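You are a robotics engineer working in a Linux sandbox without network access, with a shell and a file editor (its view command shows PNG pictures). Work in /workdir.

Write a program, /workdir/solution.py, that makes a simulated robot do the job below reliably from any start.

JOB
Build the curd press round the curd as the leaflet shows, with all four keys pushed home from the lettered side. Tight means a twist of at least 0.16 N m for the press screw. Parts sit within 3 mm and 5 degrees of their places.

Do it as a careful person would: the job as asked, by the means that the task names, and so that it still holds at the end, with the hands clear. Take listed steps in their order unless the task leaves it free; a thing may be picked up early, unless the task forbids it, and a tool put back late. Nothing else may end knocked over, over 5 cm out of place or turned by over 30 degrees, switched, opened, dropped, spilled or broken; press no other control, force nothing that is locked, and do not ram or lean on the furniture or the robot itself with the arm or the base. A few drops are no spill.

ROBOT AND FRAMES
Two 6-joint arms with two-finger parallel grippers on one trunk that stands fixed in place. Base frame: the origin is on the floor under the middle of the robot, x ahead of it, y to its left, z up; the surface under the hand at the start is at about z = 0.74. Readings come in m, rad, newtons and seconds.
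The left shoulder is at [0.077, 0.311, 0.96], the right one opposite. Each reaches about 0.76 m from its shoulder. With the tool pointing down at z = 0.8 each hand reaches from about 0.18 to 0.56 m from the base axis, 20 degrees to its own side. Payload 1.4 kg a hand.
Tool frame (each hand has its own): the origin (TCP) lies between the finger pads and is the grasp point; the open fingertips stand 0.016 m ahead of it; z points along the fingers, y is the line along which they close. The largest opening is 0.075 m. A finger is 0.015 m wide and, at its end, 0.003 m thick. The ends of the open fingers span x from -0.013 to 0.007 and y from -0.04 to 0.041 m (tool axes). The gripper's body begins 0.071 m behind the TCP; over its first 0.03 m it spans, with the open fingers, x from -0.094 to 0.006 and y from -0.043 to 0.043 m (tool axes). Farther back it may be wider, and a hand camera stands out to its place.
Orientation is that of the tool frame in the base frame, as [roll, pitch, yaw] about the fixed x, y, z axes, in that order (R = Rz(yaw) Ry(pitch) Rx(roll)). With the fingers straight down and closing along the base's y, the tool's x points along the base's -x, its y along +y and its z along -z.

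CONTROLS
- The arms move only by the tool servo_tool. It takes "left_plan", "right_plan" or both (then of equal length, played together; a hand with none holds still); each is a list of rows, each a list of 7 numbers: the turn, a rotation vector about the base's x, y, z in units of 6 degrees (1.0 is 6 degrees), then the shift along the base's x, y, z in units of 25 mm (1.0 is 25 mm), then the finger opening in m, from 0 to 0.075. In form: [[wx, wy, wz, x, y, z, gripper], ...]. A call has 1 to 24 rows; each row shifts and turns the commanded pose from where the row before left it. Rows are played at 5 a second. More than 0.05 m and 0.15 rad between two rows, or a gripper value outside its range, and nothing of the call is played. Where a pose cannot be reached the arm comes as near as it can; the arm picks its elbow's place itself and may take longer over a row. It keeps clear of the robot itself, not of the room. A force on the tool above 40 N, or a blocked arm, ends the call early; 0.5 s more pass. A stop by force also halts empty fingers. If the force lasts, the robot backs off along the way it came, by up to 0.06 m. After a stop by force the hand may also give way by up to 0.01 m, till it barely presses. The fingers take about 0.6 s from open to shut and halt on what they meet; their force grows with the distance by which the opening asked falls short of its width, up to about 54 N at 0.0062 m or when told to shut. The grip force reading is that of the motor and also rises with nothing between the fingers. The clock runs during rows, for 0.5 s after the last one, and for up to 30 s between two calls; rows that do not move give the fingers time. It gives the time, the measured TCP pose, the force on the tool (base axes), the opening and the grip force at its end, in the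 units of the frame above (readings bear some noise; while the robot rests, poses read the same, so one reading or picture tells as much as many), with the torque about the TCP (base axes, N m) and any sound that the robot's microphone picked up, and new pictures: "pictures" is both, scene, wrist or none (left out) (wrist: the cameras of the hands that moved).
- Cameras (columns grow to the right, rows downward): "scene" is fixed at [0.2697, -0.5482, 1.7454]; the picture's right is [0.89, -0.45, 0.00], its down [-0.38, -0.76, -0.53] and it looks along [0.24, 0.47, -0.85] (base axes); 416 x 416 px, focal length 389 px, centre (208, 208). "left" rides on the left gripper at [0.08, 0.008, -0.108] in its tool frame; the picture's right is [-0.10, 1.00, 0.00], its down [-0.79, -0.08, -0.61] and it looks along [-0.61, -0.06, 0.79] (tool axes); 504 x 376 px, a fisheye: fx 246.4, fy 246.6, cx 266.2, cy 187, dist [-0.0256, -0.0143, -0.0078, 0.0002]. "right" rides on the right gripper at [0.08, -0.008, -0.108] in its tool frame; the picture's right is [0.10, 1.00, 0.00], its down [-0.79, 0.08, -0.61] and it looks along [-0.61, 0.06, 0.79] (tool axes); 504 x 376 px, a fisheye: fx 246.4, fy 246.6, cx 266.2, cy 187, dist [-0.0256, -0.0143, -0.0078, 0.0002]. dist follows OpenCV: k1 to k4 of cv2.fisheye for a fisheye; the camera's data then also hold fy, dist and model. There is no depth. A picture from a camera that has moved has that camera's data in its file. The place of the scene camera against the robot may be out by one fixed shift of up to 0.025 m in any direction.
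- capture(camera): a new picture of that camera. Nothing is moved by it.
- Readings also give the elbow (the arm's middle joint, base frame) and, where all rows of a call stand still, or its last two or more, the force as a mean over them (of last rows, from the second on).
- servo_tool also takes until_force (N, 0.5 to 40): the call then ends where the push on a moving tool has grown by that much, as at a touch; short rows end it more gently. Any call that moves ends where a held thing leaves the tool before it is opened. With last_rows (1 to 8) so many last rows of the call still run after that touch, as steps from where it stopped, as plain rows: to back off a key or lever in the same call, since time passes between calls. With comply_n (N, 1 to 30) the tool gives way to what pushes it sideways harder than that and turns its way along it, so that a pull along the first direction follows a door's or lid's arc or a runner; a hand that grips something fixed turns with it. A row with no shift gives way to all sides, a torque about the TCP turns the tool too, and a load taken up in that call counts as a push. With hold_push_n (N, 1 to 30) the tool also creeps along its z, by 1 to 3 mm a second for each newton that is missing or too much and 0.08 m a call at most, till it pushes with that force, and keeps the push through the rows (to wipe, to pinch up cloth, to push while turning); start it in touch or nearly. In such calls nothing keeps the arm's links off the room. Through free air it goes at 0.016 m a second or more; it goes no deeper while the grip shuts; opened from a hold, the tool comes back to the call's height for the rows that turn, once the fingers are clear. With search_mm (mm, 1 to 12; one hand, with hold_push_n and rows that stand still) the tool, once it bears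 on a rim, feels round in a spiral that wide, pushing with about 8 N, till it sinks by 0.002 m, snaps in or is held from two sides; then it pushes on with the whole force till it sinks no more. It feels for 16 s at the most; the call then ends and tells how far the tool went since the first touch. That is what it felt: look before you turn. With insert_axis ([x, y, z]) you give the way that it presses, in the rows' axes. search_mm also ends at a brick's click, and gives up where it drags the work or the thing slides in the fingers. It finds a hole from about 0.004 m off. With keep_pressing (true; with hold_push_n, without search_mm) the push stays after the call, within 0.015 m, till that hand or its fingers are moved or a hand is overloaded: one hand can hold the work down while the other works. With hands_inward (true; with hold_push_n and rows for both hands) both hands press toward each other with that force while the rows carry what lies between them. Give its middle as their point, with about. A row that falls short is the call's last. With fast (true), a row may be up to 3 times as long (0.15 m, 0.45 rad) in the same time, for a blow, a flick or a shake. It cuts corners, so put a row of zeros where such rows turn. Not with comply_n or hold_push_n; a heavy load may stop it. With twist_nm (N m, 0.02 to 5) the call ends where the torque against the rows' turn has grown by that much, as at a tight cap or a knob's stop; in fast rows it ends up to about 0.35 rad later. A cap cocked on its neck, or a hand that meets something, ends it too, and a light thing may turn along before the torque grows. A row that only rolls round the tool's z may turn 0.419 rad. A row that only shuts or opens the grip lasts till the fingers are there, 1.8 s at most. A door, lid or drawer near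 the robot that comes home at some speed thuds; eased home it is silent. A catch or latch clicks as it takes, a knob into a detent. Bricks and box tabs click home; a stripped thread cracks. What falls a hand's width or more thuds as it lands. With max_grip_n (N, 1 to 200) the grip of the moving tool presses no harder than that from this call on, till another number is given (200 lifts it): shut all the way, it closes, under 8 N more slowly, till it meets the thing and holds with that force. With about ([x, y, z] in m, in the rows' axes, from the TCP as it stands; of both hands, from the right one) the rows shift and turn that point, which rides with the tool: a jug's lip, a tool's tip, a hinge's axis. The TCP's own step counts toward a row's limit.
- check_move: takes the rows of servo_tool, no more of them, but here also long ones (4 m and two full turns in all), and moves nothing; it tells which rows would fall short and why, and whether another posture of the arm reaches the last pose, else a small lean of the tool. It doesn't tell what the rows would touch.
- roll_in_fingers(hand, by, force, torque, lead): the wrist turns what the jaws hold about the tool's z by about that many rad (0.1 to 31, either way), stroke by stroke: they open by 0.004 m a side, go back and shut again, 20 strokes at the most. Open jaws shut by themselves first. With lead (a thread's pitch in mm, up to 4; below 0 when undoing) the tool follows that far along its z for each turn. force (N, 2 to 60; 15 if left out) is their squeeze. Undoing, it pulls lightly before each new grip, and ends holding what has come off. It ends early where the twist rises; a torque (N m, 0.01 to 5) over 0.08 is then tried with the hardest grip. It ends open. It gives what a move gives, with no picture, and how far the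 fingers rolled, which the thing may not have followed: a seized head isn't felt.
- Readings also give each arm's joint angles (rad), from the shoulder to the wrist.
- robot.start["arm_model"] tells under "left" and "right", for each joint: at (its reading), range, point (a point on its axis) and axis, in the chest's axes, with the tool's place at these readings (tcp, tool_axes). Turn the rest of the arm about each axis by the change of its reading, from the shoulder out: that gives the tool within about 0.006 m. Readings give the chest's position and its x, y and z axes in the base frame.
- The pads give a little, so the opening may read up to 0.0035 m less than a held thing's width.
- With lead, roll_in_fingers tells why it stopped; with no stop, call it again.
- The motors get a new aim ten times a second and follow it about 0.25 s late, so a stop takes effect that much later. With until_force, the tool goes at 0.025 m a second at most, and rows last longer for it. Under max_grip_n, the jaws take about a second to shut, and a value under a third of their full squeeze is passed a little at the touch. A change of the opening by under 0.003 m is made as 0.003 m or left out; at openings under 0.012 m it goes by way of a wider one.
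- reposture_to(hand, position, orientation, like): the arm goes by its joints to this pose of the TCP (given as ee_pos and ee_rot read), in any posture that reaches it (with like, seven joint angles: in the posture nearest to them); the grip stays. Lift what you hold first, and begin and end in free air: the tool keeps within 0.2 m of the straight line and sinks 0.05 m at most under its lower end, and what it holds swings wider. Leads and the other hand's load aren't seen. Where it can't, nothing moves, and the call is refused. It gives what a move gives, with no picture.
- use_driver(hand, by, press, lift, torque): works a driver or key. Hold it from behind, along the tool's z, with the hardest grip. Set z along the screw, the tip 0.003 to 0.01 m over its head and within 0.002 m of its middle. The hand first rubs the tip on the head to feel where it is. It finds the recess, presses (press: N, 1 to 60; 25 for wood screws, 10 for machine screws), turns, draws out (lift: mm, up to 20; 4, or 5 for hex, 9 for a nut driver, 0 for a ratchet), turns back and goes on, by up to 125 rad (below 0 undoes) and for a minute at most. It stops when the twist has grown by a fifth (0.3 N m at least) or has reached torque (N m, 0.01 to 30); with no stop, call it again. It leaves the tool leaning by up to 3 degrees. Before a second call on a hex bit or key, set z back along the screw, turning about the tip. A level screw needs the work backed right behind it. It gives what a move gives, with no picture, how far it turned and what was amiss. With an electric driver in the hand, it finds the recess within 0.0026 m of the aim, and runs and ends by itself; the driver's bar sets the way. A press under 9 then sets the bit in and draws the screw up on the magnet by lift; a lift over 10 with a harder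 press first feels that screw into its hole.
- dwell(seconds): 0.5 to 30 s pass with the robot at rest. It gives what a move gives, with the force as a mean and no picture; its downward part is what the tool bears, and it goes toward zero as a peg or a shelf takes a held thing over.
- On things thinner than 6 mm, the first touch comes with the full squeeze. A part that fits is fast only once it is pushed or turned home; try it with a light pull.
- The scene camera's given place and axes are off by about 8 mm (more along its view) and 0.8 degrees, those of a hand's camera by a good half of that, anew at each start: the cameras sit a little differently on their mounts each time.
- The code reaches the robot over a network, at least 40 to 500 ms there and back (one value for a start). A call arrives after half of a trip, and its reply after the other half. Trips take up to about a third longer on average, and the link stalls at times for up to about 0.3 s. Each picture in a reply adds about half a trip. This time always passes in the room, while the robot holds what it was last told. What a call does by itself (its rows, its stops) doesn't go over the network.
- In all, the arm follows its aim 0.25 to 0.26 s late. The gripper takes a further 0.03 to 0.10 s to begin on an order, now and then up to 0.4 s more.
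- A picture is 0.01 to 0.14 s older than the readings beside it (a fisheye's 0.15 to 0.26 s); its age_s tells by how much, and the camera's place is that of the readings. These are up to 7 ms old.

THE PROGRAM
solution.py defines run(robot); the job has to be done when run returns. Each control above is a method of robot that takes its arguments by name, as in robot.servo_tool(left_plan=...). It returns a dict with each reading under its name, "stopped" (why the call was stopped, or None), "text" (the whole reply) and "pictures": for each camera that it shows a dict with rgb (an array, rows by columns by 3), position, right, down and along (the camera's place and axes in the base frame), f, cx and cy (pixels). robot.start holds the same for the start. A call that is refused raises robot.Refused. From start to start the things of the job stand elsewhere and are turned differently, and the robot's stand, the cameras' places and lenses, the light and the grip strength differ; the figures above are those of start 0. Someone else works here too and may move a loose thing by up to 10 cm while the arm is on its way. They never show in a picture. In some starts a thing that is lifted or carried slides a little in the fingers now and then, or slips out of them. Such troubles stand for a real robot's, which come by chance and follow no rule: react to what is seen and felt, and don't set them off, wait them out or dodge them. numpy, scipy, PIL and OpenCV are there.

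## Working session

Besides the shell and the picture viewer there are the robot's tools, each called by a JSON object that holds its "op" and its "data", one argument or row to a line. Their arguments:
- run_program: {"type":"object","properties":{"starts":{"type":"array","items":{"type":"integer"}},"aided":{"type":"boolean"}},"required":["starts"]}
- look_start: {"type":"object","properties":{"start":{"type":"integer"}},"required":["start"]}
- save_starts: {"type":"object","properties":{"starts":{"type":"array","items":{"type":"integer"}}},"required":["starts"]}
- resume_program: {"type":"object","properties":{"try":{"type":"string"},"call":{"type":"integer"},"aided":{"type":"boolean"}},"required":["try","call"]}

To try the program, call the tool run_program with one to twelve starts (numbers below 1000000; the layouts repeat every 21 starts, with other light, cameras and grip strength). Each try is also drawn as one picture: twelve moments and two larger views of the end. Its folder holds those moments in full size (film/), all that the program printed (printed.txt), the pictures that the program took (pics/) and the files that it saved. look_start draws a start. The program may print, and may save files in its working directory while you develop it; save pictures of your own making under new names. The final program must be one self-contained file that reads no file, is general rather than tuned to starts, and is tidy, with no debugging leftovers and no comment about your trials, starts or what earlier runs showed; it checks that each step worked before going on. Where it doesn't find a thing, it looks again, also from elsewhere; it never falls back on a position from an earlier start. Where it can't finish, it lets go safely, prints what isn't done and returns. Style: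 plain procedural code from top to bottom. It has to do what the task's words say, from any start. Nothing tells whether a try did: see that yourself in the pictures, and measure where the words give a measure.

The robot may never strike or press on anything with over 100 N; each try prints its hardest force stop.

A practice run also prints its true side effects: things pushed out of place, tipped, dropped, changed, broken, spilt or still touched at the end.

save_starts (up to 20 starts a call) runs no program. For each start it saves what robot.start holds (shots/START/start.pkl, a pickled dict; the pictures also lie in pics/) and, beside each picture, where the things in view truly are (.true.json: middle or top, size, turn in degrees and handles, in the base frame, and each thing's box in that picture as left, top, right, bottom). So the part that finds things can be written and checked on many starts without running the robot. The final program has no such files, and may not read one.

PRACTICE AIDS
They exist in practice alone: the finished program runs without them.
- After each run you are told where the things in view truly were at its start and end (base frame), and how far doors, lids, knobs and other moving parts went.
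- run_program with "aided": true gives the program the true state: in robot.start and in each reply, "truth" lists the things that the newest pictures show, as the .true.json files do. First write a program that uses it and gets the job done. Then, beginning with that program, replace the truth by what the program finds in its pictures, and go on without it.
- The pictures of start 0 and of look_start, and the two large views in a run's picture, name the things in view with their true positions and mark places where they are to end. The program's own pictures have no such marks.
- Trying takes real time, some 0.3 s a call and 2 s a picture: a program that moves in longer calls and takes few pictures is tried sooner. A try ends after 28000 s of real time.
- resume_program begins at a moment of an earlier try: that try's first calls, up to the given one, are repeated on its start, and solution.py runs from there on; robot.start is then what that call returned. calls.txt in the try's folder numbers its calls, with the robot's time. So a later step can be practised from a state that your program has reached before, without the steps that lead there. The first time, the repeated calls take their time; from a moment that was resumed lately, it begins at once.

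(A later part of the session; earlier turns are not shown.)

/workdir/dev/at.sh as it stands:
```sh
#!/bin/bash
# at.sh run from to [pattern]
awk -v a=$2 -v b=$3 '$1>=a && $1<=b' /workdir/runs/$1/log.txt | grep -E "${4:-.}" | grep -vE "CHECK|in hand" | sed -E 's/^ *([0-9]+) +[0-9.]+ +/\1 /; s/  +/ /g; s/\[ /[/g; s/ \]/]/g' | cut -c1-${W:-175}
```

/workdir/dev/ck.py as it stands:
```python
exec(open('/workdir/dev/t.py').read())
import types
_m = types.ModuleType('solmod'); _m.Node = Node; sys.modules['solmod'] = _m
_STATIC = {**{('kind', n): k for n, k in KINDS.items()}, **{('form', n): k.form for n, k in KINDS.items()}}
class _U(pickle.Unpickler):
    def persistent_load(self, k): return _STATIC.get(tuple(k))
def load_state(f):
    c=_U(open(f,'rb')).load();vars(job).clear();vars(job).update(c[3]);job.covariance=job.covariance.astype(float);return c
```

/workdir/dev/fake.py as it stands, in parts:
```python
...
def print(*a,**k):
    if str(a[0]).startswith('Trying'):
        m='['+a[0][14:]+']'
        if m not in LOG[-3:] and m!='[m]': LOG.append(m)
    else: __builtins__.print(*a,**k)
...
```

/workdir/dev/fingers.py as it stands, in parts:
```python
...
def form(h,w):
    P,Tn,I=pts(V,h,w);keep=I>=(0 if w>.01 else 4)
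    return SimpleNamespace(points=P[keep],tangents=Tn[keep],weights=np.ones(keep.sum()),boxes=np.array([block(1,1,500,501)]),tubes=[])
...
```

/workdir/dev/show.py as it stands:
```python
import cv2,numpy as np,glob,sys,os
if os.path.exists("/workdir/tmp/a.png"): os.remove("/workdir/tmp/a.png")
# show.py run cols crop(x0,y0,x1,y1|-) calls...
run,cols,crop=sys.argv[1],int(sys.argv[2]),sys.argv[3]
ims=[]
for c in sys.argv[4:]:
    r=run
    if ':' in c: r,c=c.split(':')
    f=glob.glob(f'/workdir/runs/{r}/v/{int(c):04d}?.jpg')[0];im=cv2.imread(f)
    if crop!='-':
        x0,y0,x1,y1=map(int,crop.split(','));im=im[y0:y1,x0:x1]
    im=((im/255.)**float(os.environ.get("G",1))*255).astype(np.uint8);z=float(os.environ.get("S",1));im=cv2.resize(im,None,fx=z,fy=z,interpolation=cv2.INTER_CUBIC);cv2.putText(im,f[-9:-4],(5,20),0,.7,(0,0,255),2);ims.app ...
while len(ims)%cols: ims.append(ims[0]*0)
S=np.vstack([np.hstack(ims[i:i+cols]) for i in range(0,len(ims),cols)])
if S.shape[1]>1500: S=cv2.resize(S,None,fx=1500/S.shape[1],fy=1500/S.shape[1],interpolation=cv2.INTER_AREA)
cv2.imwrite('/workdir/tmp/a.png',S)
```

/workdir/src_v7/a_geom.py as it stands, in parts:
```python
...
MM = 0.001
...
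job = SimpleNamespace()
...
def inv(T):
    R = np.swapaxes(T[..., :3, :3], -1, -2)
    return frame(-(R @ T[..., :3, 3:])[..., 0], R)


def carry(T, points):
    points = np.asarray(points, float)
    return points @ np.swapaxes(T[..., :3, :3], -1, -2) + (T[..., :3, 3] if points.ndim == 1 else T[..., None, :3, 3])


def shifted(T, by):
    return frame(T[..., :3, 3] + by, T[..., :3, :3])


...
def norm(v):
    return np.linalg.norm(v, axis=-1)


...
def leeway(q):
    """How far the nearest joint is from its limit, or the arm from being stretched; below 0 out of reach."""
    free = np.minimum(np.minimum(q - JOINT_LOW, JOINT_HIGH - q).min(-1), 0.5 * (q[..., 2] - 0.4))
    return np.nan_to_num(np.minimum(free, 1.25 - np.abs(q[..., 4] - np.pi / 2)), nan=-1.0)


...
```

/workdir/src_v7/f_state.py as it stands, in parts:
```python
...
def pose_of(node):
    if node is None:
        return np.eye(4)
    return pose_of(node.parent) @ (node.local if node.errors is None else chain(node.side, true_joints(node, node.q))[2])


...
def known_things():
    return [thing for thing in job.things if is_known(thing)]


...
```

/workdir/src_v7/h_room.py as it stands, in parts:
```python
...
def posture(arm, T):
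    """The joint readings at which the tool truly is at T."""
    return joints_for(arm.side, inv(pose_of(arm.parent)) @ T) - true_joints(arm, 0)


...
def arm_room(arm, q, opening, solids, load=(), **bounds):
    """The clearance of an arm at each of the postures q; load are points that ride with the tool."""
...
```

```bash
cd /workdir; sed -n '700,716p' runs/027_start60/calls.txt | cut -c1-260; ls runs/027_start60/film; cat src/h_room.py; cat dev/zoom.py | head -30
```

```text
700 1506.9 s servo_tool
701 1509.0 s servo_tool
702 1510.0 s servo_tool
703 1512.1 s servo_tool
704 1512.3 s capture
705 1526.1 s servo_tool
706 1526.4 s capture
707 1528.8 s servo_tool
708 1532.5 s servo_tool
709 1532.7 s capture
710 1535.0 s servo_tool
711 1538.6 s servo_tool
712 1538.8 s capture
713 1541.2 s servo_tool
714 1545.2 s servo_tool
715 1545.4 s capture
716 1547.6 s servo_tool
00_0s.png
01_72s.png
02_126s.png
03_187s.png
04_261s.png
05_362s.png
06_559s.png
07_774s.png
08_959s.png
09_1124s.png
10_1390s.png
11_1590s.png


# ---------------------------------------------------------------- room to move

def solid(*blocks):
    return SimpleNamespace(boxes=np.array(blocks), low=np.min(blocks, (0, 1)), high=np.max(blocks, (0, 1)))


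TRUNK = solid(block(280, 860, 800, 865, x=28), block(70, 70, 860, 1500, x=-30))
BEYOND_REACH = solid(*[block(400, 800, 740, top, x=near + 200, y=y) for near, top, y in ((690, 785, -400), (710, 835, -400), (740, 1000, -400), (760, 1000, 400))])
LINK = solid(block(300, 80, -40, 75, x=125))
BERTH = 50 * MM
LOOSE_ROOM = np.array([[-1.5], [1.5]]) * MM


def gripper_solid(opening):
    reach = opening / MM / 2
    return solid(*[block(8 - back, thick, top, bottom, x=(8 + back) / 2, y=s * (reach + thick / 2)) for s in BOTH
                   for back, thick, top, bottom in ((-16, 4, 2, 16), (-30, 7, -14, 2), (-50, 15, -35, -14), (-78, 24, -60, -35))],
                 block(106, 100, -101, -60, x=-41), block(76, 76, -275, -101, x=-44), block(115, 40, -150, -100, x=48))


def gripper_balls(opening):
    """Balls, as x, y, z and radius in the tool's frame, that cover the gripper."""
    balls = [(x, s * (opening / MM / 2 + r), z, r) for s in BOTH
             for z, back, r in ((15.3, -8, 1.5), (8, -13, 2), (0, -20, 2.6), (-10, -28, 3.2), (-22, -38, 5), (-36, -54, 8), (-50, -70, 11.5))
             for x in np.linspace(back + r, 9 - r, 4)]
    balls += [(x, s * (opening / MM / 2 + 19), -56, 5) for s in BOTH for x in (-72, 4)]
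    balls += [(x, y, -76, 20) for x in (-78, -53, -28, -3) for y in (-34, 0, 34)]
    balls += [(-44, 0, -110, 48), (-44, 0, -160, 48), (87, 0, -117, 28), (55, 0, -128, 18), (25, 0, -135, 18)]
    return np.array(balls) * MM


def posture(arm, T):
    """The joint readings at which the tool truly is at T."""
    return joints_for(arm.side, inv(pose_of(arm.parent)) @ T) - true_joints(arm, 0)


def tool_at(arm, q):
    return pose_of(arm.parent) @ chain(arm.side, true_joints(arm, q))[2]


def arm_solids(arm, q, opening):
    axes, points, T = chain(arm.side, true_joints(arm, q))
    shoulder = pose_of(arm.parent)
    links = [(unit(b - a), a) for a, b in zip(points[1:3], points[2:4])]
    return [(gripper_solid(opening), shoulder @ T)] + [
        (LINK, shoulder @ frame(start, np.column_stack([way, axes[1], np.cross(way, axes[1])]))) for way, start in links]


def other_arm(arm):
    return job.arms[arm is job.arms[0]]


def cleats():
    return [(solid(*CLEATS[hand]), tray.local) for hand, tray in zip(HANDS, job.trays) if tray.local is not None]


def obstacles(*but):
    """The shapes and poses of all that the arms have to keep clear of, besides each other; a lost thing counts where it last was."""
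    things = [(thing.form if thing.parent or thing in (job.base, *job.trays) else solid(*thing.form.boxes + LOOSE_ROOM), pose_of(thing))
              for thing in known_things() if thing not in but]
    return things + cleats() + [(TRUNK, np.eye(4)), (BEYOND_REACH, np.eye(4))]


def box_distance(points, low, high):
    beyond = np.maximum(low.astype(np.float32) - points, points - high.astype(np.float32))
    outside = np.maximum(beyond, 0)
    return np.sqrt(np.einsum("ij,ij->i", outside, outside)) + np.minimum(np.maximum(np.maximum(beyond[:, 0], beyond[:, 1]), beyond[:, 2]), 0)


def clearance(centres, radii, solids, far=50 * MM, floor=TABLE):
    """For each set of balls, the least distance to the table and the solids, up to far."""
    flat = centres.reshape(-1, 3).astype(np.float32)
    radii = np.broadcast_to(radii, centres.shape[:-1]).ravel().astype(np.float32)
    room = np.minimum(flat[:, 2] - floor - radii, far)
    for form, T in solids:
        corners = carry(T, corners_of([np.array([form.low, form.high])])[0])
        near = np.arange(len(flat))
        for axis in (2, 1, 0):
            near = near[np.abs(flat[near, axis] - corners[:, axis].mean()) < np.ptp(corners[:, axis]) / 2 + radii[near] + far]
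        local = carry(inv(T), flat[near]).astype(np.float32)
        for box in form.boxes if len(near) else ():
            room[near] = np.minimum(room[near], box_distance(local, *box) - radii[near])
    return room.reshape(centres.shape[:-1]).min(-1, initial=far)


def arm_room(arm, q, opening, solids, load=(), **bounds):
    """The clearance of an arm at each of the postures q; load are points that ride with the tool."""
    _, points, T = chain(arm.side, true_joints(arm, q))
    balls = np.vstack([gripper_balls(opening), np.pad(np.reshape(load, (-1, 3)), ((0, 0), (0, 1)))])
    links = [points[..., 2, :] + share * (points[..., 3, :] - points[..., 2, :]) for share in (0, 0.25, 0.5, 0.75, 1)]
    centres = np.concatenate([carry(T, balls[:, :3]), np.stack(links, -2)], -2)
    return clearance(carry(pose_of(arm.parent), centres), np.r_[balls[:, 3], [55 * MM] * 5], solids, **bounds)


def arm_gap(arm, q, solids):
    """How much more than their berth lies between an arm at each of the postures q and the solids of the other one."""
    return arm_room(arm, q, WIDE, solids, load_of(arm), far=job.berth + 30 * MM, floor=0) - job.berth


def load_of(arm):
    if arm.held is None:
        return ()
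    return carry(arm.held.local, thinned(arm.held.form.points, 150))


def raised(arm, q, height, inward):
    """A posture with the tool higher up and nearer the shoulder, leaning outward as far as that takes."""
    T = tool_at(arm, q)
    across = unit(np.cross(T[:3, 3] - pose_of(arm.parent)[:3, 3], Z))
    options = posture(arm, nudged(T, np.array([[*across * lean, *(np.cross(across, Z) * inward + height * Z)] for lean in np.arange(0, 1, 0.1)])))
    possible = (leeway(options) > min(0.05, leeway(q)) - 1e-6) & (np.abs(options - q).max(1) < 1.5)
    return options[possible.argmax()] if possible.any() else q - [0, height / 0.4, 0, 0, 0, 0]


def arch(start, over_start, over_goal, goal):
    t = np.linspace(0, 1, 16 + int(np.abs(goal - start) @ [25, 25, 20, 10, 10, 8]))[:, None]
    s = 1 - t
    return s ** 5 * start + (5 * s ** 4 * t + 10 * s ** 3 * t ** 2) * over_start + (10 * s ** 2 * t ** 3 + 5 * s * t ** 4) * over_goal + t ** 5 * goal


def route(arm, goal, opening):
    """Postures that lead clear of everything to the posture goal, arching as high as needed; None if there are none."""
    other, load, ends = other_arm(arm), load_of(arm), np.array([arm.q, goal])
    solids, screens = obstacles(arm.held), arm_solids(other, other.q, other.width)

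    def rooms(q):
        return np.array([arm_room(arm, q, opening, solids, load) - 20 * MM, arm_gap(arm, q, screens)])

    at_ends = rooms(ends)[:, None]
    lifts = np.array([(0, 0), (30, 0), (60, 0), (100, 0), (70, 60), (150, 0), (140, 100), (220, 0), (200, 160)]) * MM
    overs = [[raised(arm, q, *lift) for lift in lifts] for q in ends]
    best = -7 * MM, None
    for i, j in sorted(itertools.product(range(len(lifts)), repeat=2), key=lambda pair: pair[0] ** 2 + pair[1] ** 2):
        path = arch(arm.q, overs[0][i], overs[1][j], goal)
        if leeway(path).min() < min(0.03, leeway(ends).min()) - 0.01:
            continue
        away = norm(tool_at(arm, path)[:, None, :3, 3] - tool_at(arm, ends)[:, :3, 3])
        spare = (rooms(path) - np.minimum(0, (at_ends - 1 * MM + 0.15 * away).min(-1))).min()
        best = max(best, (spare, path), key=lambda pair: pair[0])
        if spare >= -1e-6:
            break
    return best[1]
# helpers to replay a look of a run offline
exec(open('/workdir/dev/ck.py').read())
def picture(run,call):
    caps=[int(l.split()[0]) for l in open(f'/workdir/runs/{run}/calls.txt') if 'capture' in l and l.split()[0].isdigit()]
    fs=[f for f in sorted(glob.glob(f'/workdir/runs/{run}/pics/*.png'),key=lambda f:int(os.path.basename(f).split('_')[0])) if not os.path.basename(f).startswith('000')]
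    assert len(fs)==len(caps),(len(fs),len(caps))
    f=fs[caps.index(call)];d=json.load(open(f[:-3]+'json'));d['rgb']=np.array(Image.open(f).convert('RGB'));return f.split('_')[-1][:-4],d
def replay(run,call):
    "state before the look, with the view taken"
    c=load_state(f'/workdir/runs/{run}/v/{call:04d}.pkl');h,d=picture(run,call)
    arm=job.arms[HANDS.index(h)];age_wobble(other_arm(arm));take_view(arm,d);arm.view.pose=pose_of(arm.camera);return arm
def dots(view,items,thing,s=6,pad=14,gamma=.7):
    im=(cv2.resize(view.rgb,None,fx=s,fy=s,interpolation=cv2.INTER_CUBIC)/255.)**gamma*255;im=im.astype(np.uint8)
    for T,col in items:
        p,_,_=outline(view,thing.form,T,in_the_way(thing,view))
        for u,v in (pixels(view,carry(inv(view.pose)@T,p))+.5)*s: cv2.circle(im,(int(u),int(v)),1,col,-1)
    b=np.maximum(np.array(around(view,thing.form,items[0][0],pad))*s,0).astype(int)
    return im[b[1]:b[3],b[0]:b[2]]
def current(name):
    held=[a.held for a in job.arms if a.held is not None]
    if held: return held[0]
    return ([t for t in job.memo[name] if t not in job.built]+job.memo[name][-1:])[0]
if __name__=='__main__' and len(sys.argv)>2 and sys.argv[1][0]=='0':
    ims=[]
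    for c in sys.argv[4:]:
        run=sys.argv[1]
        if ':' in c: run,c=c.split(':')
        arm=replay(run,int(c));v=arm.view;t=current(sys.argv[2]);get_bearings(v)
        for o in [job.base]+job.built: track(v,o)
        v.pose=pose_of(v.camera);T=pose_of(t);rel=inv(v.pose)@T;track(v,t);v.pose=pose_of(v.camera)
```

```bash
cd /workdir; S=1 python3 dev/show.py 027_start60 2 - 704 706 709 727
```

```text
(no output)
```

View /workdir/tmp/a.png

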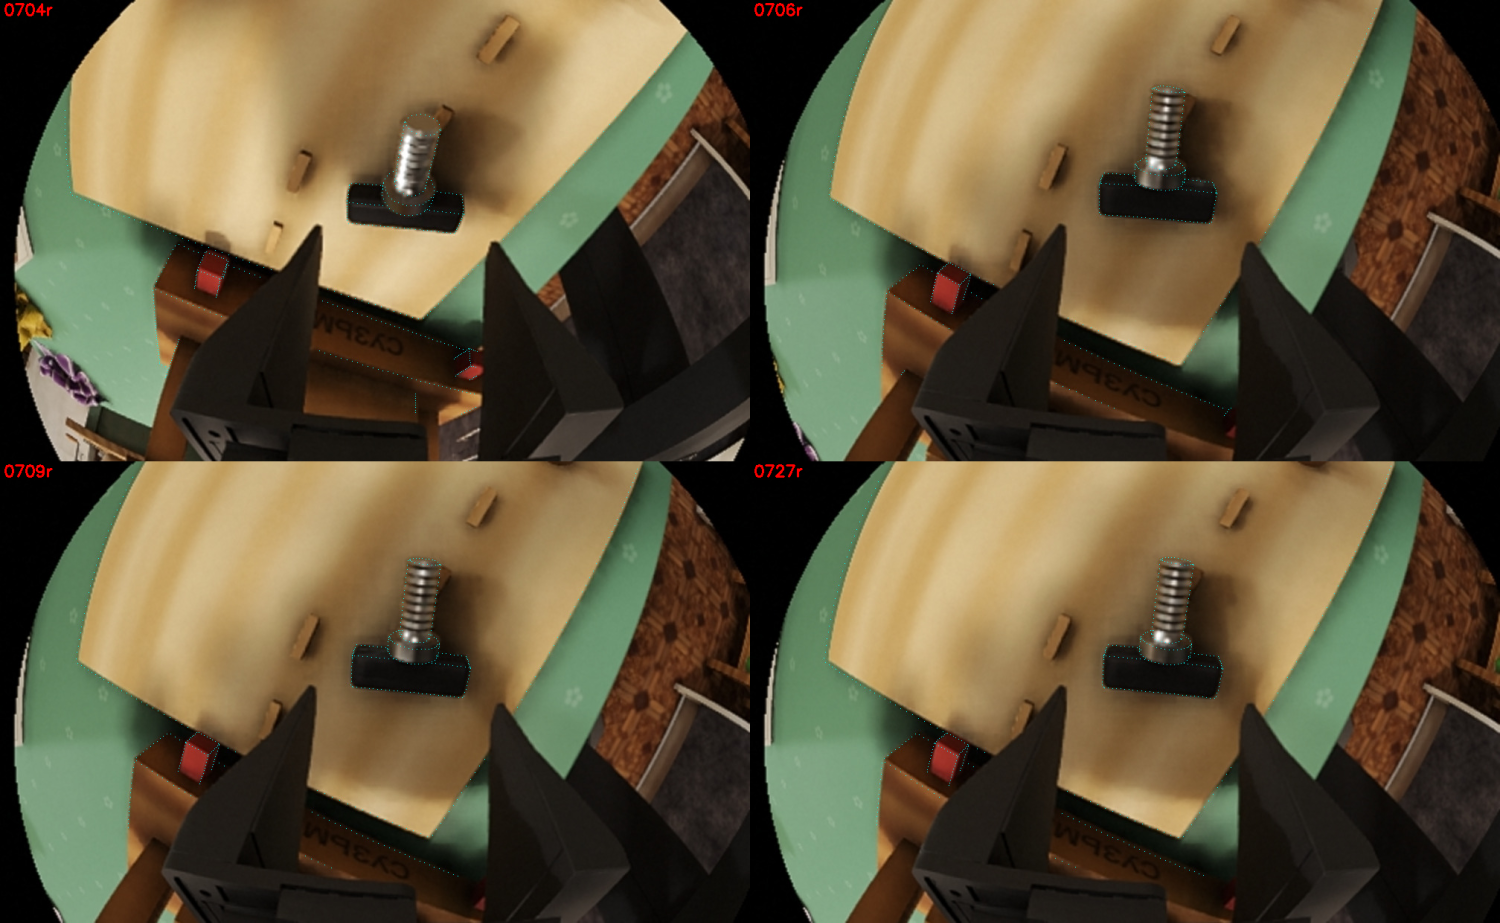

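```bash
cd /workdir; cat > tmp/q.py <<'EOF'
exec(open('/workdir/dev/ck.py').read())
np.set_printoptions(precision=2,suppress=True,linewidth=200)
for c in (706,709):
    load_state(f'/workdir/runs/027_start60/v/{c:04d}.pkl')
    arm=job.arms[1];T=pose_of(arm);B=pose_of(job.base)
    print('q',arm.q,'tool',T[:3,3]/MM,'\n',T[:3,:3],'leeway',leeway(arm.q))
    for dz in (0,-5,-10,-25):
        q=posture(arm,shifted(T,dz*MM*Z))
        print(dz,[(t.name,round(float(arm_room(arm,q[None],0.07,[(t.form,pose_of(t))],floor=0)[0])/MM,1)) for t in known_things() if arm_room(arm,q[None],0.07,[(t.form,pose_of(t))],floor=0)[0]<0.04])
    for t in known_things():
        if t.name in('short key','beam','upright'):
            p=carry(inv(T)@pose_of(t),t.form.points)/MM;k=np.argsort(norm(p-[-44,0,-110]))[:1];print(t.name,p[k].round(), p[np.argsort(norm(p-[87,0,-117]))[:1]].round())
EOF
python3 tmp/q.py
```

```text
q [ 0.54  0.73  1.56  0.87  1.79 -1.23] tool [ 455.77 -163.99  815.94] 
 [[ 0.22 -0.97  0.08]
 [-0.94 -0.23 -0.23]
 [ 0.24 -0.02 -0.97]] leeway 0.5779583300267641
0 [('side board', 10.4), ('end board', 28.8), ('end board', 32.1), ('curd', 32.9), ('follower', 24.2), ('pad', 36.7), ('beam', 25.2), ('screw', 37.7)]
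-5 [('side board', 6.5), ('end board', 28.1), ('end board', 30.0), ('curd', 29.3), ('follower', 21.3), ('pad', 36.6), ('beam', 27.0), ('screw', 33.0)]
-10 [('right tray', 37.1), ('side board', 3.2), ('end board', 28.0), ('end board', 28.4), ('curd', 26.1), ('follower', 18.9), ('pad', 36.5), ('beam', 29.2), ('screw', 28.3)]
-25 [('right tray', 22.1), ('base', 32.8), ('side board', -1.8), ('end board', 27.1), ('end board', 26.4), ('curd', 18.6), ('follower', 14.9), ('pad', 37.4), ('short key', 37.6), ('beam', 26.2), ('screw', 14.7)]
short key [[-123.   47. -133.]] [[-122.   47. -137.]]
short key [[ -54. -123. -109.]] [[ -53. -123. -115.]]
upright [[ -89. -128.  -89.]] [[ -81. -135. -130.]]
upright [[-154.   32. -110.]] [[-149.   33. -152.]]
beam [[-116.  -32. -123.]] [[ -98.  -76. -117.]]
q [ 0.53  0.74  1.55  0.86  1.81 -1.25] tool [ 458.02 -166.25  812.82] 
 [[ 0.24 -0.97  0.09]
 [-0.94 -0.25 -0.24]
 [ 0.26 -0.02 -0.97]] leeway 0.5774953170577362
0 [('side board', 7.7), ('end board', 28.7), ('end board', 32.0), ('curd', 30.5), ('follower', 22.6), ('pad', 37.9), ('beam', 27.9), ('screw', 33.0)]
-5 [('right tray', 39.0), ('side board', 4.4), ('end board', 28.5), ('end board', 30.4), ('curd', 27.3), ('follower', 20.1), ('pad', 37.8), ('beam', 30.0), ('screw', 28.3)]
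-10 [('right tray', 34.0), ('side board', 1.7), ('end board', 28.4), ('end board', 29.2), ('curd', 24.4), ('follower', 18.2), ('pad', 37.7), ('beam', 31.2), ('screw', 23.6)]
-25 [('right tray', 19.0), ('base', 29.4), ('side board', -0.6), ('end board', 27.1), ('end board', 28.4), ('curd', 18.5), ('follower', 16.0), ('pad', 39.7), ('short key', 37.6), ('beam', 25.1), ('screw', 10.1)]
short key [[-125.   47. -135.]] [[-123.   46. -143.]]
short key [[ -54. -122. -109.]] [[ -51. -123. -119.]]
upright [[ -88. -128.  -94.]] [[ -79. -135. -134.]]
upright [[-155.   31. -116.]] [[-149.   32. -158.]]
beam [[-115.  -33. -128.]] [[ -96.  -79. -121.]]
```

```bash
cd /workdir; cat > tmp/q.py <<'EOF'
exec(open('/workdir/dev/ck.py').read())
np.set_printoptions(precision=1,suppress=True,linewidth=200)
load_state(f'/workdir/runs/027_start60/v/0712.pkl')
arm=job.arms[1];T=pose_of(arm)
for t in known_things():
    if t.name in('side board','beam'):
        p=carry(inv(T)@pose_of(t),t.form.points)/MM
        for y in(-50,-25,0,25,50):
            s=p[np.abs(p[:,1]-y)<6]
            if len(s): k=np.argsort(-(s[:,0]-s[:,2]*.3))[:1];print(t.name,s[k])
EOF
python3 tmp/q.py; W=170 dev/at.sh 027_start57 440 458; W=170 dev/at.sh 027_start54 278 290;  W=170 dev/at.sh 027_start57 250 262
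```

```text
side board [[-94.5 -54.6 -60.2]]
side board [[-104.6  -30.9  -63.4]]
side board [[-115.5   -5.3  -66.9]]
side board [[-126.4   20.2  -70.4]]
side board [[-174.2  -55.7  -81.5]]
side board [[-185.1  -30.4  -84.9]]
side board [[-195.6   -5.6  -88.3]]
beam [[-105.9  -54.  -125.7]]
beam [[-116.5  -29.3 -129.1]]
beam [[-127.1   -4.6 -132.5]]
beam [[-137.6   20.2 -135.8]]
beam [[-148.2   44.9 -139.2]]
440 look l base 0.82/752/0 d0.0,0.1 | uprigh 0.62/620/7 d1.8,0.4 T [-89.9 -13.5 103.2] est [-89.8 -11.4 104.6] tilt 10 yaw 0.0
441 move r at [321. 9. 921.] len 10 err [-0. 0.5 -0.1] w 25.4
442 look r base 0.88/392/3 d0.8,0.1 | uprigh 0.58/388/1 d0.3,0.5 T [-91.8 -9.9 94.2] est [-91.4 -8.1 95.6] tilt 10 yaw 0.0
443 look l base 0.79/712/1 d0.3,0.0 | uprigh 0.61/649/3 d0.3,0.3 T [-91.8 -9.9 94.2] est [-91.5 -8.1 95.5] tilt 10 yaw 0.0
444 set_toe 2 foot [-3.5 4.7 33.7] rot [7.3 7.2 -0.] toe [-3.8 5. 30.4] F [0. 0. -0.8]
445 enter 2 foot [2.2 -1.6 30.6] rot [6.9 6.8 -0.1] toe [2. -1.5 27.6] F [1.3 -1.3 -1.]
446 enter 2 foot [1.1 -1.3 23.] rot [-0.1 0.2 -0.2] F [0. 0. -1.5]
447 push 1 foot [0.3 -1. 10.7] rot [-0.4 -0.2 -0.3] F [0. 0. 0.]
448 push 1 foot [0.7 -1. 0.2] rot [-0.5 -0.2 -0.2] F [0. 0. 0.]
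449 TEXT right hand out of reach, approached as far as the arm can: row 4 (row 4: the arm would meet the robot's body; short by 0.004 m and 0.017 rad)
449 rest_in 2 foot [0.1 -0.8 -0.2] rot [-0.4 -0.2 0.1] F [0. -0. -1.4]
450 look r base 0.89/348/1 d1.2,0.1 | uprigh 0.63/362/2 d0.6,0.7 T [-100. -1.7 56.1] est [-99.6 0.1 58.2] tilt 0 yaw 0.0
451 look l base 0.83/680/2 d0.2,0.0 | uprigh 0.70/520/6 d0.8,1.0 T [-100. -1.7 56.1] est [-99.8 0.1 57.5] tilt 0 yaw 0.0
451 is_in True foot [-0. 0.2 0.5] rot [0.1 0.1 0.3]
452 fingers r 35.0 -> 35.4 F 0.1 moved [-0.5 0.1 -0.7]
453 TEXT right hand out of reach, approached as far as the arm can: row 1 (row 1: the arm would meet the robot's body; short by 0.006 m and 0.017 rad)
453 move r at [311. 25. 882.] len 45 err [20.7 -5.3 -39.6] w 35.4
453 PRINT Trying again: the right arm is held up
453 EXAMINE
454 move r at [240. -33. 905.] len 90 err [-6.3 1.4 5.] w 75.0
455 move l at [409. 28. 938.] len 154 err [-1.7 -2. -2.7] w 75.0
456 look r base 0.93/311/0 d0.3,0.1 | uprigh 0.77/489/2 d0.8,0.1 T [-100.9 -2. 56.2] est [-100.5 1.1 56.5] tilt 0 yaw 0.0
457 look l base 0.62/403/0 d0.2,0.1 | uprigh 0.68/614/1 d0.3,0.1 T [-100.9 -2. 56.1] est [-100.3 0.9 56.8] tilt 0 yaw 0.0
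457 fits True foot [-0.1 0.9 -0.2] rot [-0. -0.2 0.2] [] -> foot [-0. 0.1 -0.1] rot [-0.4 -0.2 -0.6]
457 ===== 12 long key
457 plan long key right -0.28 direct pt [0. -11. 4.] lean 12 skew 0 seat [293. -81. 766.]
458 move r at [322. -264. 812.] len 258 err [-1.2 -0.8 -2.2] w 25.1
278 look l base 0.85/852/3 d0.6,0.2 | follow 0.72/838/1 d0.4,0.4 T [1.2 -1.8 100.5] est [1.8 -1. 100.6] tilt 6 yaw 180.0
279 look r base 0.72/336/1 d0.6,0.1 | follow 0.60/306/4 d0.6,0.6 T [1.3 -1.8 100.5] est [1.9 -0.8 101.2] tilt 6 yaw 180.0
280 move l at [421. -4. 886.] len 14 err [0.5 -1.6 -0.8] w 30.5
281 look l base 0.84/885/2 d0.7,0.1 | follow 0.75/835/0 d0.1,0.2 T [1.8 -3.7 85.5] est [2.6 -2.7 86.8] tilt 6 yaw 180.0
282 look r base 0.71/333/0 d0.1,0.0 | follow 0.60/308/1 d0.3,0.2 T [1.8 -3.7 85.5] est [2.7 -2.6 87.1] tilt 6 yaw 180.0
283 set_toe 2 foot [3.6 -3.2 16.2] rot [-5. -3.5 -0.] toe [3.8 -3.4 11.] F [-0. -0. -0.8]
284 enter 2 foot [-1.4 1.2 8.9] rot [-4.8 -2.9 -0.1] toe [-1.3 1. 4.2] F [-1.3 0.4 -1.]
285 TEXT left hand out of reach, approached as far as the arm can: row 8 (row 8: the arm would meet the other arm; short by 0.005 m and 0.017 rad)
285 PRINT Trying again: the other arm is in the way of the left one
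286 move r at [289. -453. 999.] len 426 err [-0.6 -2.6 -1.4] w 75.0
286 plan follower left -0.0 direct pt [-0.22 -0.44 19.83] lean 2 skew 0 seat [420. -2. 833.]
287 move l at [371. 41. 895.] len 35 err [-49.9 42.6 -2.] w 30.5
287 PRINT Trying again: the left arm is held up
287 plan follower left -0.0 direct pt [-0.22 -0.44 19.83] lean 7 skew 0 seat [420. -2. 833.]
288 move l at [405. 6. 891.] len 66 err [-16.3 7.8 -5.6] w 30.5
289 move r at [509. -130. 961.] len 394 err [-1.2 -1.5 -2.4] w 75.0
290 look l base 0.92/647/1 d0.5,0.1 | follow 0.82/833/1 d0.2,0.3 T [-9.9 1.4 90.5] est [-9.7 2.1 90.9] tilt 9 yaw 0.0
251 move l at [587. 205. 859.] len 253 err [-0.6 -2.5 -4.2] w 25.0
252 look l end bo 0.70/249/1 d0.8,0.7 T d[-4. 16. -0.] tilt 0 yaw -88.0
253 move l at [590. 203. 841.] len 21 err [0. 0.4 3.8] w 25.0
254 look l end bo 0.71/277/2 d0.7,0.2 T d[-4. 16. -0.] tilt 0 yaw -88.0
255 move l at [592. 200. 823.] len 22 err [-0. 1.2 3.5] w 25.0
256 move l at [592. 200. 818.] len 4 err [-0.6 1.1 -2.] w 25.0
257 move l at [591. 200. 817.] len 2 err [-1.8 1.1 -3.] w 25.0
258 move l at [594. 199. 824.] len 4 err [1.9 -0. 4.1] w 25.0
259 move l at [587. 207. 865.] len 41 err [0.2 -1.4 1.9] w 25.0
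259 PRINT Trying again: the fingers do not get round the end board
260 move l at [576. 181. 869.] len 32 err [2.5 2.3 -3.8] w 74.7
261 look l left t 0.81/476/7 d1.7,0.1 | base 0.90/223/1 d0.5,0.1 T d[-4. 16. -0.] tilt 0 yaw -88.0
261 find end board False 0.37 False
262 move l at [487. 319. 984.] len 202 err [-0.2 -3. 3.3] w 74.7
```

```bash
cd /workdir; W=170 dev/at.sh 027_start52 632 704 | grep -v " look l"
```

```text
632 look r base 0.76/284/1 d0.5,0.1 | screw 0.68/273/2 d0.3,0.5 | screw 0.69/277/2 d0.2,0.3 T [-0.4 0.7 135.5] est [0.2 0. 135.] tilt 0 yaw 90.0
634 move r at [431. -3. 957.] len 27 err [-0.4 1.2 1.1] w 40.0
635 fingers r 18.0 -> 18.0 F 0.1 moved [-0.4 0.3 -0.]
636 roll 67 198 197.7 w 18.3 g 1.3 ft [-0.01, 0.03, 0.07] [2.5, 1.5, 0.4] h 12.1
637 roll 198 180 180.4 w 18.3 g 1.9 ft [0.01, 0.07, -0.04] [-1.2, -1.6, 0.4] h 11.5
638 fingers r 75.0 -> 75.0 F 0.0 moved [-0.5 0.1 -0.5]
640 move r at [431. -5. 954.] len 3 err [-0.1 -0.9 -0.7] w 75.0
641 look r base 0.87/239/2 d1.0,0.0 | screw 0.66/306/2 d0.6,3.6 | screw 0.66/306/1 d0.2,0.2 T [-0.4 0.7 135.5] est [0.3 0.2 134.] tilt 0 yaw -25.0
643 STOPPED stopped in row 1 (right hand): the held thing left the tool; the commanded pose is now the measured one
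644 fingers r 75.0 -> 75.0 F 0.0 moved [0.4 -1.3 -0.7]
644 PRINT Trying again: the right arm was stopped: stopped in row 1 (right hand): the held thing left the tool; the commanded pose is now the measured one
644 ===== 18 tighten
645 move r at [430. -5. 982.] len 28 err [-0.9 -0.3 -0.9] w 40.0
646 move l at [405. 121. 901.] len 1 err [-0.4 0. 1.] w 75.0
647 look r base 0.81/262/1 d0.4,0.0 | screw 0.53/273/15 d0.3,0.6 | screw 0.57/272/14 d0.2,0.5 T [-0.6 1.6 135.5] est [0.5 0.2 134.3] tilt 0 yaw -22.0
649 move r at [432. -5. 956.] len 27 err [0.4 -0.4 1.4] w 40.0
650 STOPPED stopped in row 1 (right hand): the held thing left the tool; the commanded pose is now the measured one
651 fingers r 75.0 -> 75.0 F 0.0 moved [0.4 0.6 -1.1]
651 PRINT Trying again: the right arm was stopped: stopped in row 1 (right hand): the held thing left the tool; the commanded pose is now the measured one
651 ===== 18 tighten
652 move r at [432. -4. 979.] len 28 err [0.9 -0.3 -4.2] w 40.0
653 move l at [405. 121. 902.] len 1 err [-0. 0.3 1.5] w 75.0
654 look r base 0.86/250/1 d0.2,0.0 | screw 0.63/275/2 d0.3,0.1 | screw 0.63/274/1 d0.2,0.1 T [-0.6 1.6 135.5] est [0.4 0.2 134.2] tilt 0 yaw -24.0
656 move r at [431. -3. 956.] len 24 err [-0.3 0.8 1.3] w 40.0
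657 fingers r 18.0 -> 18.6 F 2.7 moved [-0.5 0.2 -0.1]
659 roll 2 198 197.2 w 18.3 g 1.7 ft [-0.08, -0.02, 0.07] [2.5, 1.4, 1.0] h 11.3
660 roll 197 179 179.5 w 18.3 g 1.7 ft [0.06, 0.06, -0.02] [-2.8, -1.7, -0.7] h 10.3
661 fingers r 75.0 -> 75.0 F 0.0 moved [0.7 0. -2.7]
663 move r at [431. -3. 956.] len 2 err [-0.8 1.1 1.7] w 75.0
664 look r base 0.86/367/2 d0.6,0.1 | screw 0.66/301/2 d0.6,2.4 | screw 0.67/301/1 d0.3,0.2 T [-0.6 1.6 134.5] est [0.3 0.4 132.8] tilt 0 yaw 156.0
666 STOPPED stopped in row 1 (right hand): the held thing left the tool; the commanded pose is now the measured one
667 fingers r 75.0 -> 74.7 F 0.2 moved [-0.1 1. 0.4]
667 PRINT Trying again: the right arm was stopped: stopped in row 1 (right hand): the held thing left the tool; the commanded pose is now the measured one
667 ===== 18 tighten
668 move r at [431. -4. 981.] len 26 err [-0.1 -0.2 -1.3] w 39.7
669 move l at [530. 131. 1024.] len 178 err [-1.3 0.9 -5.] w 75.0
670 look r base 0.81/263/2 d0.5,0.0 | screw 0.60/271/10 d0.4,0.4 | screw 0.63/272/8 d0.2,0.3 T [-0.6 1.6 134.5] est [0.4 0.3 133.1] tilt 0 yaw 159.0
672 move r at [431. -2. 955.] len 27 err [-0.1 1.6 1.6] w 39.7
673 move r at [432. -4. 953.] len 2 err [0.4 0.6 -0.5] w 39.7
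674 fingers r 18.0 -> 18.6 F 5.1 moved [-0.3 -2.2 1.2]
675 STOPPED stopped in row 5 (right hand): the held thing left the tool; the commanded pose is now the measured one
675 roll 1 198 36.4 w 18.0 g 1.9 ft [0.02, 0.0, 0.04] [1.0, 0.7, 0.1] h 10.3
676 roll 36 51 51.4 w 17.7 g 1.4 ft [-0.08, 0.0, 0.1] [5.6, 3.6, 4.0] h 10.3
677 roll 51 66 66.2 w 17.7 g 0.7 ft [-0.03, -0.1, 0.03] [-2.2, -1.2, 0.0] h 10.3
678 roll 66 81 80.8 w 17.7 g 1.2 ft [-0.04, -0.06, 0.03] [-3.0, -3.2, -1.1] h 10.3
679 roll 81 96 95.4 w 17.7 g 0.6 ft [-0.02, -0.02, 0.06] [-2.8, -2.5, 0.1] h 10.3
680 roll 95 110 109.9 w 18.0 g 2.1 ft [0.01, -0.07, 0.05] [-2.7, -1.2, -0.3] h 10.3
681 roll 110 125 124.6 w 18.0 g 1.9 ft [-0.08, -0.06, 0.05] [2.2, 2.3, 2.0] h 10.3
682 roll 125 140 139.2 w 18.0 g 2.4 ft [0.02, -0.03, 0.09] [-2.9, -1.5, -0.5] h 10.3
683 roll 139 154 153.9 w 18.0 g 1.4 ft [-0.02, -0.02, 0.02] [0.3, -0.1, 0.3] h 10.3
684 roll 154 169 168.6 w 18.0 g 3.2 ft [-0.06, 0.02, 0.05] [1.9, 0.7, 1.9] h 10.3
685 roll 169 184 183.4 w 18.0 g 3.0 ft [-0.08, -0.02, 0.04] [2.2, 1.2, 1.4] h 10.3
686 roll 183 198 197.8 w 18.0 g 2.1 ft [-0.07, -0.03, 0.08] [1.0, 1.3, 2.0] h 10.3
687 roll 198 180 180.5 w 18.0 g 2.2 ft [0.04, 0.01, -0.03] [-2.3, -1.4, 0.2] h 9.3
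688 fingers r 75.0 -> 75.0 F 0.0 moved [-0.2 0.1 -5.]
690 move r at [432. -5. 952.] len 1 err [0.8 -0.4 -1.] w 75.0
691 look r base 0.86/249/1 d0.4,0.0 | screw 0.64/297/1 d0.5,1.6 | screw 0.65/297/1 d0.3,0.1 T [-0.6 1.6 133.5] est [0.2 0.5 131.8] tilt 0 yaw -23.0
693 STOPPED stopped in row 1 (right hand): the held thing left the tool; the commanded pose is now the measured one
694 fingers r 75.0 -> 74.7 F 0.0 moved [0.4 -0.4 0.]
694 PRINT Trying again: the right arm was stopped: stopped in row 1 (right hand): the held thing left the tool; the commanded pose is now the measured one
694 ===== 18 tighten
695 move r at [431. -5. 980.] len 27 err [-0.2 -0.7 -1.1] w 39.7
696 move l at [405. 123. 903.] len 177 err [-0.1 1.5 4.8] w 75.0
697 look r base 0.79/267/2 d0.4,0.0 | screw 0.62/271/6 d0.4,0.4 | screw 0.63/271/4 d0.3,0.2 T [-0.6 1.6 133.5] est [0.1 0.4 132.1] tilt 0 yaw -22.0
699 move r at [431. -3. 954.] len 27 err [-0.4 0.9 0.8] w 39.7
700 fingers r 18.0 -> 18.9 F 6.9 moved [-0. 0. -1.6]
701 STOPPED stopped in row 5 (right hand): the held thing left the tool; the commanded pose is now the measured one
701 roll 1 198 27.5 w 18.0 g 2.4 ft [-0.02, 0.0, 0.03] [-0.2, 0.2, -0.5] h 9.3
702 roll 28 43 42.5 w 18.0 g 1.2 ft [-0.03, -0.11, 0.07] [-1.9, -1.8, -1.1] h 9.3
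703 roll 42 57 57.5 w 18.0 g 1.5 ft [-0.04, 0.03, 0.05] [-0.5, -0.9, 1.7] h 9.3
704 roll 57 72 72.4 w 18.0 g 1.1 ft [-0.12, 0.01, 0.07] [4.3, 3.9, 1.0] h 9.3
```

```bash
cd /workdir; W=150 dev/at.sh 027_start4 548 566 | grep -v "in hand"; W=150 dev/at.sh 027_start57 88 103;  for f in runs/02[3-7]_start*/log.txt; do awk -v f=$f '/out of reach/ {print f, substr($0,1,12), $4, substr($0,index($0,"(row"),100); h=substr($4,1,1); n=2; next} n>0 && $3=="move" && $4==h {print "     ", $0; n--}' $f; done | cut -c1-150 | head -50
```

```text
548 push 1 foot [0.4 8.7 -0.5] rot [-0.9 1.2 -1.] toe [0.4 8.7 -0.5] F [0. 0. 0.]
549 push 7 foot [1.3 5.7 -0.7] rot [-1.6 1.5 -0.8] toe [1.3 5.7 -0.7] F [-0. -1.5 -0.]
550 push 1 foot [-0.1 7.1 -0.3] rot [-1.4 1.5 -0.9] toe [-0.1 7.1 -0.3] F [0. 0. 0.]
551 push 7 foot [1.1 5.6 -0.8] rot [-1.5 1.6 -0.6] toe [1.1 5.6 -0.8] F [-0. -1.5 -0.]
552 push 7 foot [1.7 5. -0.9] rot [-1.8 1.7 -1.1] toe [1.7 5. -0.9] F [-0. -3. -0.]
553 rest_in 2 foot [-0.1 12.2 -1.] rot [-1. 1.4 -1.1] toe [-0.1 12.2 -1.] F [0. 0. -0.1]
554 look r base 0.88/781/4 d2.0,0.3 | short 0.77/100/0 d0.3,0.5 T [101.2 -26.5 126.6] est [100.9 -27.3 127.] tilt 91 yaw 1.0
555 look l base 0.88/324/1 d0.6,0.1 | short 0.59/77/1 d0.3,0.8 T [101.2 -26.7 126.6] est [100.8 -27.7 126.9] tilt 91 yaw 1.0
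555 is_in True foot [-1. 10.7 -0.1] rot [-0.8 1.2 -0.9]
556 fingers r 25.0 -> 25.0 F 0.1 moved [0.5 -1.4 0.6]
557 move r at [494. -94. 962.] len 45 err [-3.3 -10.3 -3.2] w 25.0
558 look r base 0.89/639/1 d0.9,0.1 | short 0.75/142/1 d1.7,0.5 T [101.2 -26.7 126.6] est [101. -29.3 126.8] tilt 93 yaw 1.0
559 look l base 0.87/327/0 d0.1,0.0 | short 0.58/125/2 d1.3,0.7 T [101.2 -26.7 126.6] est [101. -28.1 126.2] tilt 93 yaw 1.0
559 is_in False foot [-1. 11.1 -0.1] rot [-1.8 1.2 -1.]
559 fits False foot [-1. 11.1 -0.1] rot [-1.8 1.2 -1.] [] -> foot [-1. 11.1 -0.1] rot [-1.8 1.2 -1.]
559 EXAMINE
560 move r at [565. -45. 990.] len 89 err [0.9 -0.3 4.6] w 74.9
561 move l at [413. -45. 911.] len 108 err [0.3 -0.5 -1.5] w 74.9
562 look r base 0.99/52/0 d0.0,0.0 | uprigh! 0.34/128/1 d0.0,0.0 | short 0.80/196/1 d0.4,0.4 T [101.1 -26.8 126.6] est [101. -28. 126.2] tilt 93 yaw 1
563 look l base 0.93/99/0 d0.1,0.0 | short 0.81/190/1 d0.2,0.1 T [101.1 -26.8 126.6] est [101.1 -28. 126.2] tilt 93 yaw 1.0
563 is_in False foot [-1.1 11.1 -0.1] rot [-1.9 1.5 -0.9]
563 fits False foot [-1.1 11.1 -0.1] rot [-1.9 1.5 -0.9] [] -> foot [-1.1 11.1 -0.1] rot [-1.9 1.5 -0.9]
563 PRINT Trying again: the short key has not stayed in its place
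563 plan short key right -0.09 direct pt [0. -11. 2.] lean 32 skew 0 seat [511. -32. 912.]
564 move r at [291. -451. 1000.] len 487 err [1.4 -1. 0.1] w 74.9
565 move l at [291. 450. 999.] len 517 err [1.5 -0.5 -0.7] w 74.9
566 move r at [497. -84. 958.] len 425 err [-1.3 -2. -0.4] w 25.3
88 look l base 0.84/971/1 d0.7,0.1 | curd 0.64/261/2 d1.2,0.5 T [2. 0.7 51.5] est [2.1 1.4 49.8] tilt 1 yaw 180.0
89 look r base 0.85/1046/0 d0.2,0.1 | curd 0.81/247/6 d1.4,0.5 T [2. 0.7 51.5] est [1.9 1.7 51.] tilt 1 yaw 180.0
90 move l at [418. -2. 831.] len 13 err [0.5 0.2 -1.4] w 47.5
91 look l base 0.84/1009/3 d0.8,0.2 | curd 0.71/259/2 d0.1,0.4 T [-0.9 -0.1 35.5] est [-0.1 -0.1 36.6] tilt 1 yaw 180.0
92 look r base 0.84/1028/0 d0.3,0.1 | curd 0.68/247/6 d2.0,1.8 T [-0.9 -0.1 35.5] est [-2. -0.3 36.] tilt 1 yaw 180.0
93 set_toe 2 foot [-0.4 -1. 0.4] rot [-0.1 0.1 0.3] toe [-0.4 -1. 0.4] F [0. 0. 0.]
94 rest_in 2 foot [0.7 -0.6 -0.3] rot [-0. 0.1 0.4] toe [0.7 -0.6 -0.3] F [-0. -0. -2.6]
95 fingers l 63.0 -> 62.5 F 0.0 moved [-0.1 0.1 0.1]
96 move l at [421. -4. 868.] len 45 err [0.3 -1.3 1.] w 62.5
97 look l base 0.83/1143/3 d1.7,0.2 | curd 0.79/291/7 d2.1,2.2 T [2.2 -0.3 28.5] est [2.4 0.1 28.5] tilt 0 yaw 182.0
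98 look r base 0.85/1026/0 d0.2,0.0 | curd 0.76/223/3 d0.3,0.8 T [2.2 -0.3 28.5] est [2.3 0.2 28.7] tilt 0 yaw 182.0
98 fits False foot [2.5 -0. 0.7] rot [-0.7 -0.4 2.6] [0.71 0.76] -> foot [2.5 -0. 0.7] rot [-0.7 -0.4 2.6]
98 EXAMINE
99 move l at [400. -16. 887.] len 29 err [-0.1 -1. 2.1] w 74.5
100 move r at [458. -127. 830.] len 50 err [-1.1 -1.1 -0.8] w 75.0
101 look l base 0.71/954/1 d0.7,0.2 | curd 0.56/222/4 d0.8,0.4 T [2.2 -0.3 28.5] est [2.5 0.3 28.4] tilt 0 yaw 182.0
102 look r base 0.82/1182/0 d0.2,0.1 | curd 0.52/199/2 d0.4,0.3 T [2.2 -0.3 28.5] est [2.6 0.3 28.2] tilt 0 yaw 182.0
102 fits False foot [2.7 0.3 0.2] rot [-0.2 -0.3 2.7] [0.46 0.54] -> foot [2.7 0.3 0.2] rot [-0.2 -0.3 2.7]
102 PRINT Trying again: the curd has not stayed in its place
102 plan curd left -0.0 direct pt [0. 0. 20.] lean 0 skew 0 seat [417. -2. 793.]
103 move r at [292. -451. 1000.] len 401 err [2.3 -0.8 0.4] w 75.0
runs/023_start11/log.txt  479 1048.1  left (row 14: the arm would meet the other arm; short by 0.01 m and 0.035 rad)
       479 1048.1 move l at [ 517.  140. 1046.] len 395 err [-4.8  7.3 -3.4] w 74.5
       507 1111.6 move l at [378. -56. 913.] len 275 err [ 1.5 -1.6 -1. ] w 74.5
runs/023_start6/log.txt  368  907.7  right (row 1: the arm would meet the robot's body; short by 0.004 m and 0.017 rad)
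runs/023_start6/log.txt  369  908.7  right (row 1: the arm would meet the robot's body; short by 0.009 m and 0.017 rad)
runs/023_start6/log.txt  370  909.8  right (row 1: the arm would meet the robot's body; short by 0.012 m and 0.017 rad)
runs/023_start6/log.txt  371  910.9  right (row 1: the arm would meet the robot's body; short by 0.006 m and 0.017 rad)
       375  921.9 move r at [297.  -3. 900.] len 14 err [-3.3  2.   0.3] w 24.9
       378  929.3 move r at [300.  -6. 899.] len 4 err [-1.2 -0.2 -0.4] w 24.9
runs/023_start6/log.txt  384  945.5  right (row 1: the arm would meet the robot's body; short by 0.005 m and 0.017 rad)
runs/023_start6/log.txt  385  946.6  right (row 1: the arm would meet the robot's body; short by 0.008 m and 0.017 rad)
runs/023_start6/log.txt  386  947.6  right (row 1: the arm would meet the robot's body; short by 0.011 m and 0.017 rad)
runs/023_start6/log.txt  387  948.7  right (row 1: the arm would meet the robot's body; short by 0.006 m and 0.017 rad)
       392  961.8 move r at [298.  -2. 898.] len 16 err [-2.8  2.4 -2.2] w 24.9
       395  968.9 move r at [300.  -5. 900.] len 5 err [-1.  -0.2  0.1] w 24.9
runs/023_start6/log.txt  402  987.0  right (row 2: the arm would meet the robot's body; short by 0.004 m and 0.017 rad)
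runs/023_start6/log.txt  403  988.0  right (row 1: the arm would meet the robot's body; short by 0.004 m and 0.017 rad)
runs/023_start6/log.txt  404  989.1  right (row 1: the arm would meet the robot's body; short by 0.007 m and 0.017 rad)
runs/023_start6/log.txt  405  990.2  right (row 1: the arm would meet the robot's body; short by 0.012 m and 0.017 rad)
runs/023_start6/log.txt  406  991.2  right (row 1: the arm would meet the robot's body; short by 0.005 m and 0.017 rad)
       410 1002.4 move r at [298.  -5. 902.] len 15 err [-1.2  0.4  1.3] w 24.9
       416 1018.4 move r at [302.  -3. 902.] len 5 err [-0.8  1.7  1. ] w 24.9
runs/023_start6/log.txt  425 1042.8  right (row 1: the arm would meet the robot's body; short by 0.004 m and 0.017 rad)
runs/023_start6/log.txt  426 1043.8  right (row 1: the arm would meet the robot's body; short by 0.008 m and 0.017 rad)
runs/023_start6/log.txt  427 1044.9  right (row 1: the arm would meet the robot's body; short by 0.011 m and 0.017 rad)
runs/023_start6/log.txt  428 1046.0  right (row 1: the arm would meet the robot's body; short by 0.006 m and 0.017 rad)
       441 1102.1 move r at [437. 179. 811.] len 239 err [-2.3  0.1  0.8] w 24.9
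       443 1105.1 move r at [438. 180. 800.] len 8 err [-1.2  0.9 -1. ] w 24.9
runs/026_start40/log.txt  321  672.7  left (row 12: the arm would meet the other arm; short by 0.004 m and 0.017 rad)
       330  692.7 move l at [417.  -4. 908.] len 45 err [-1.2  1.9 -1.3] w 41.6
       333  711.0 move l at [303. 152. 815.] len 216 err [ 0.5 -0.   2.5] w 26.6
runs/027_start53/log.txt  511 1190.4  left (row 14: the arm would meet the other arm; short by 0.011 m and 0.035 rad)
       511 1190.4 move l at [ 520.  129. 1049.] len 403 err [-2.  11.4  0.8] w 75.0
       545 1266.7 move l at [372. -68. 906.] len 285 err [ 1.2  0.8 -5. ] w 75.0
runs/027_start54/log.txt  285  581.5  left (row 8: the arm would meet the other arm; short by 0.005 m and 0.017 rad)
       287  591.0 move l at [371.  41. 895.] len 35 err [-49.9  42.6  -2. ] w 30.5
       288  595.8 move l at [405.   6. 891.] len 66 err [-16.3   7.8  -5.6] w 30.5
runs/027_start57/log.txt  449  846.7  right (row 4: the arm would meet the robot's body; short by 0.004 m and 0.017 rad)
runs/027_start57/log.txt  453  852.9  right (row 1: the arm would meet the robot's body; short by 0.006 m and 0.017 rad)
       453  852.9 move r at [311.  25. 882.] len 45 err [ 20.7  -5.3 -39.6] w 35.4
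       454  857.0 move r at [240. -33. 905.] len 90 err [-6.3  1.4  5. ] w 75.0
```

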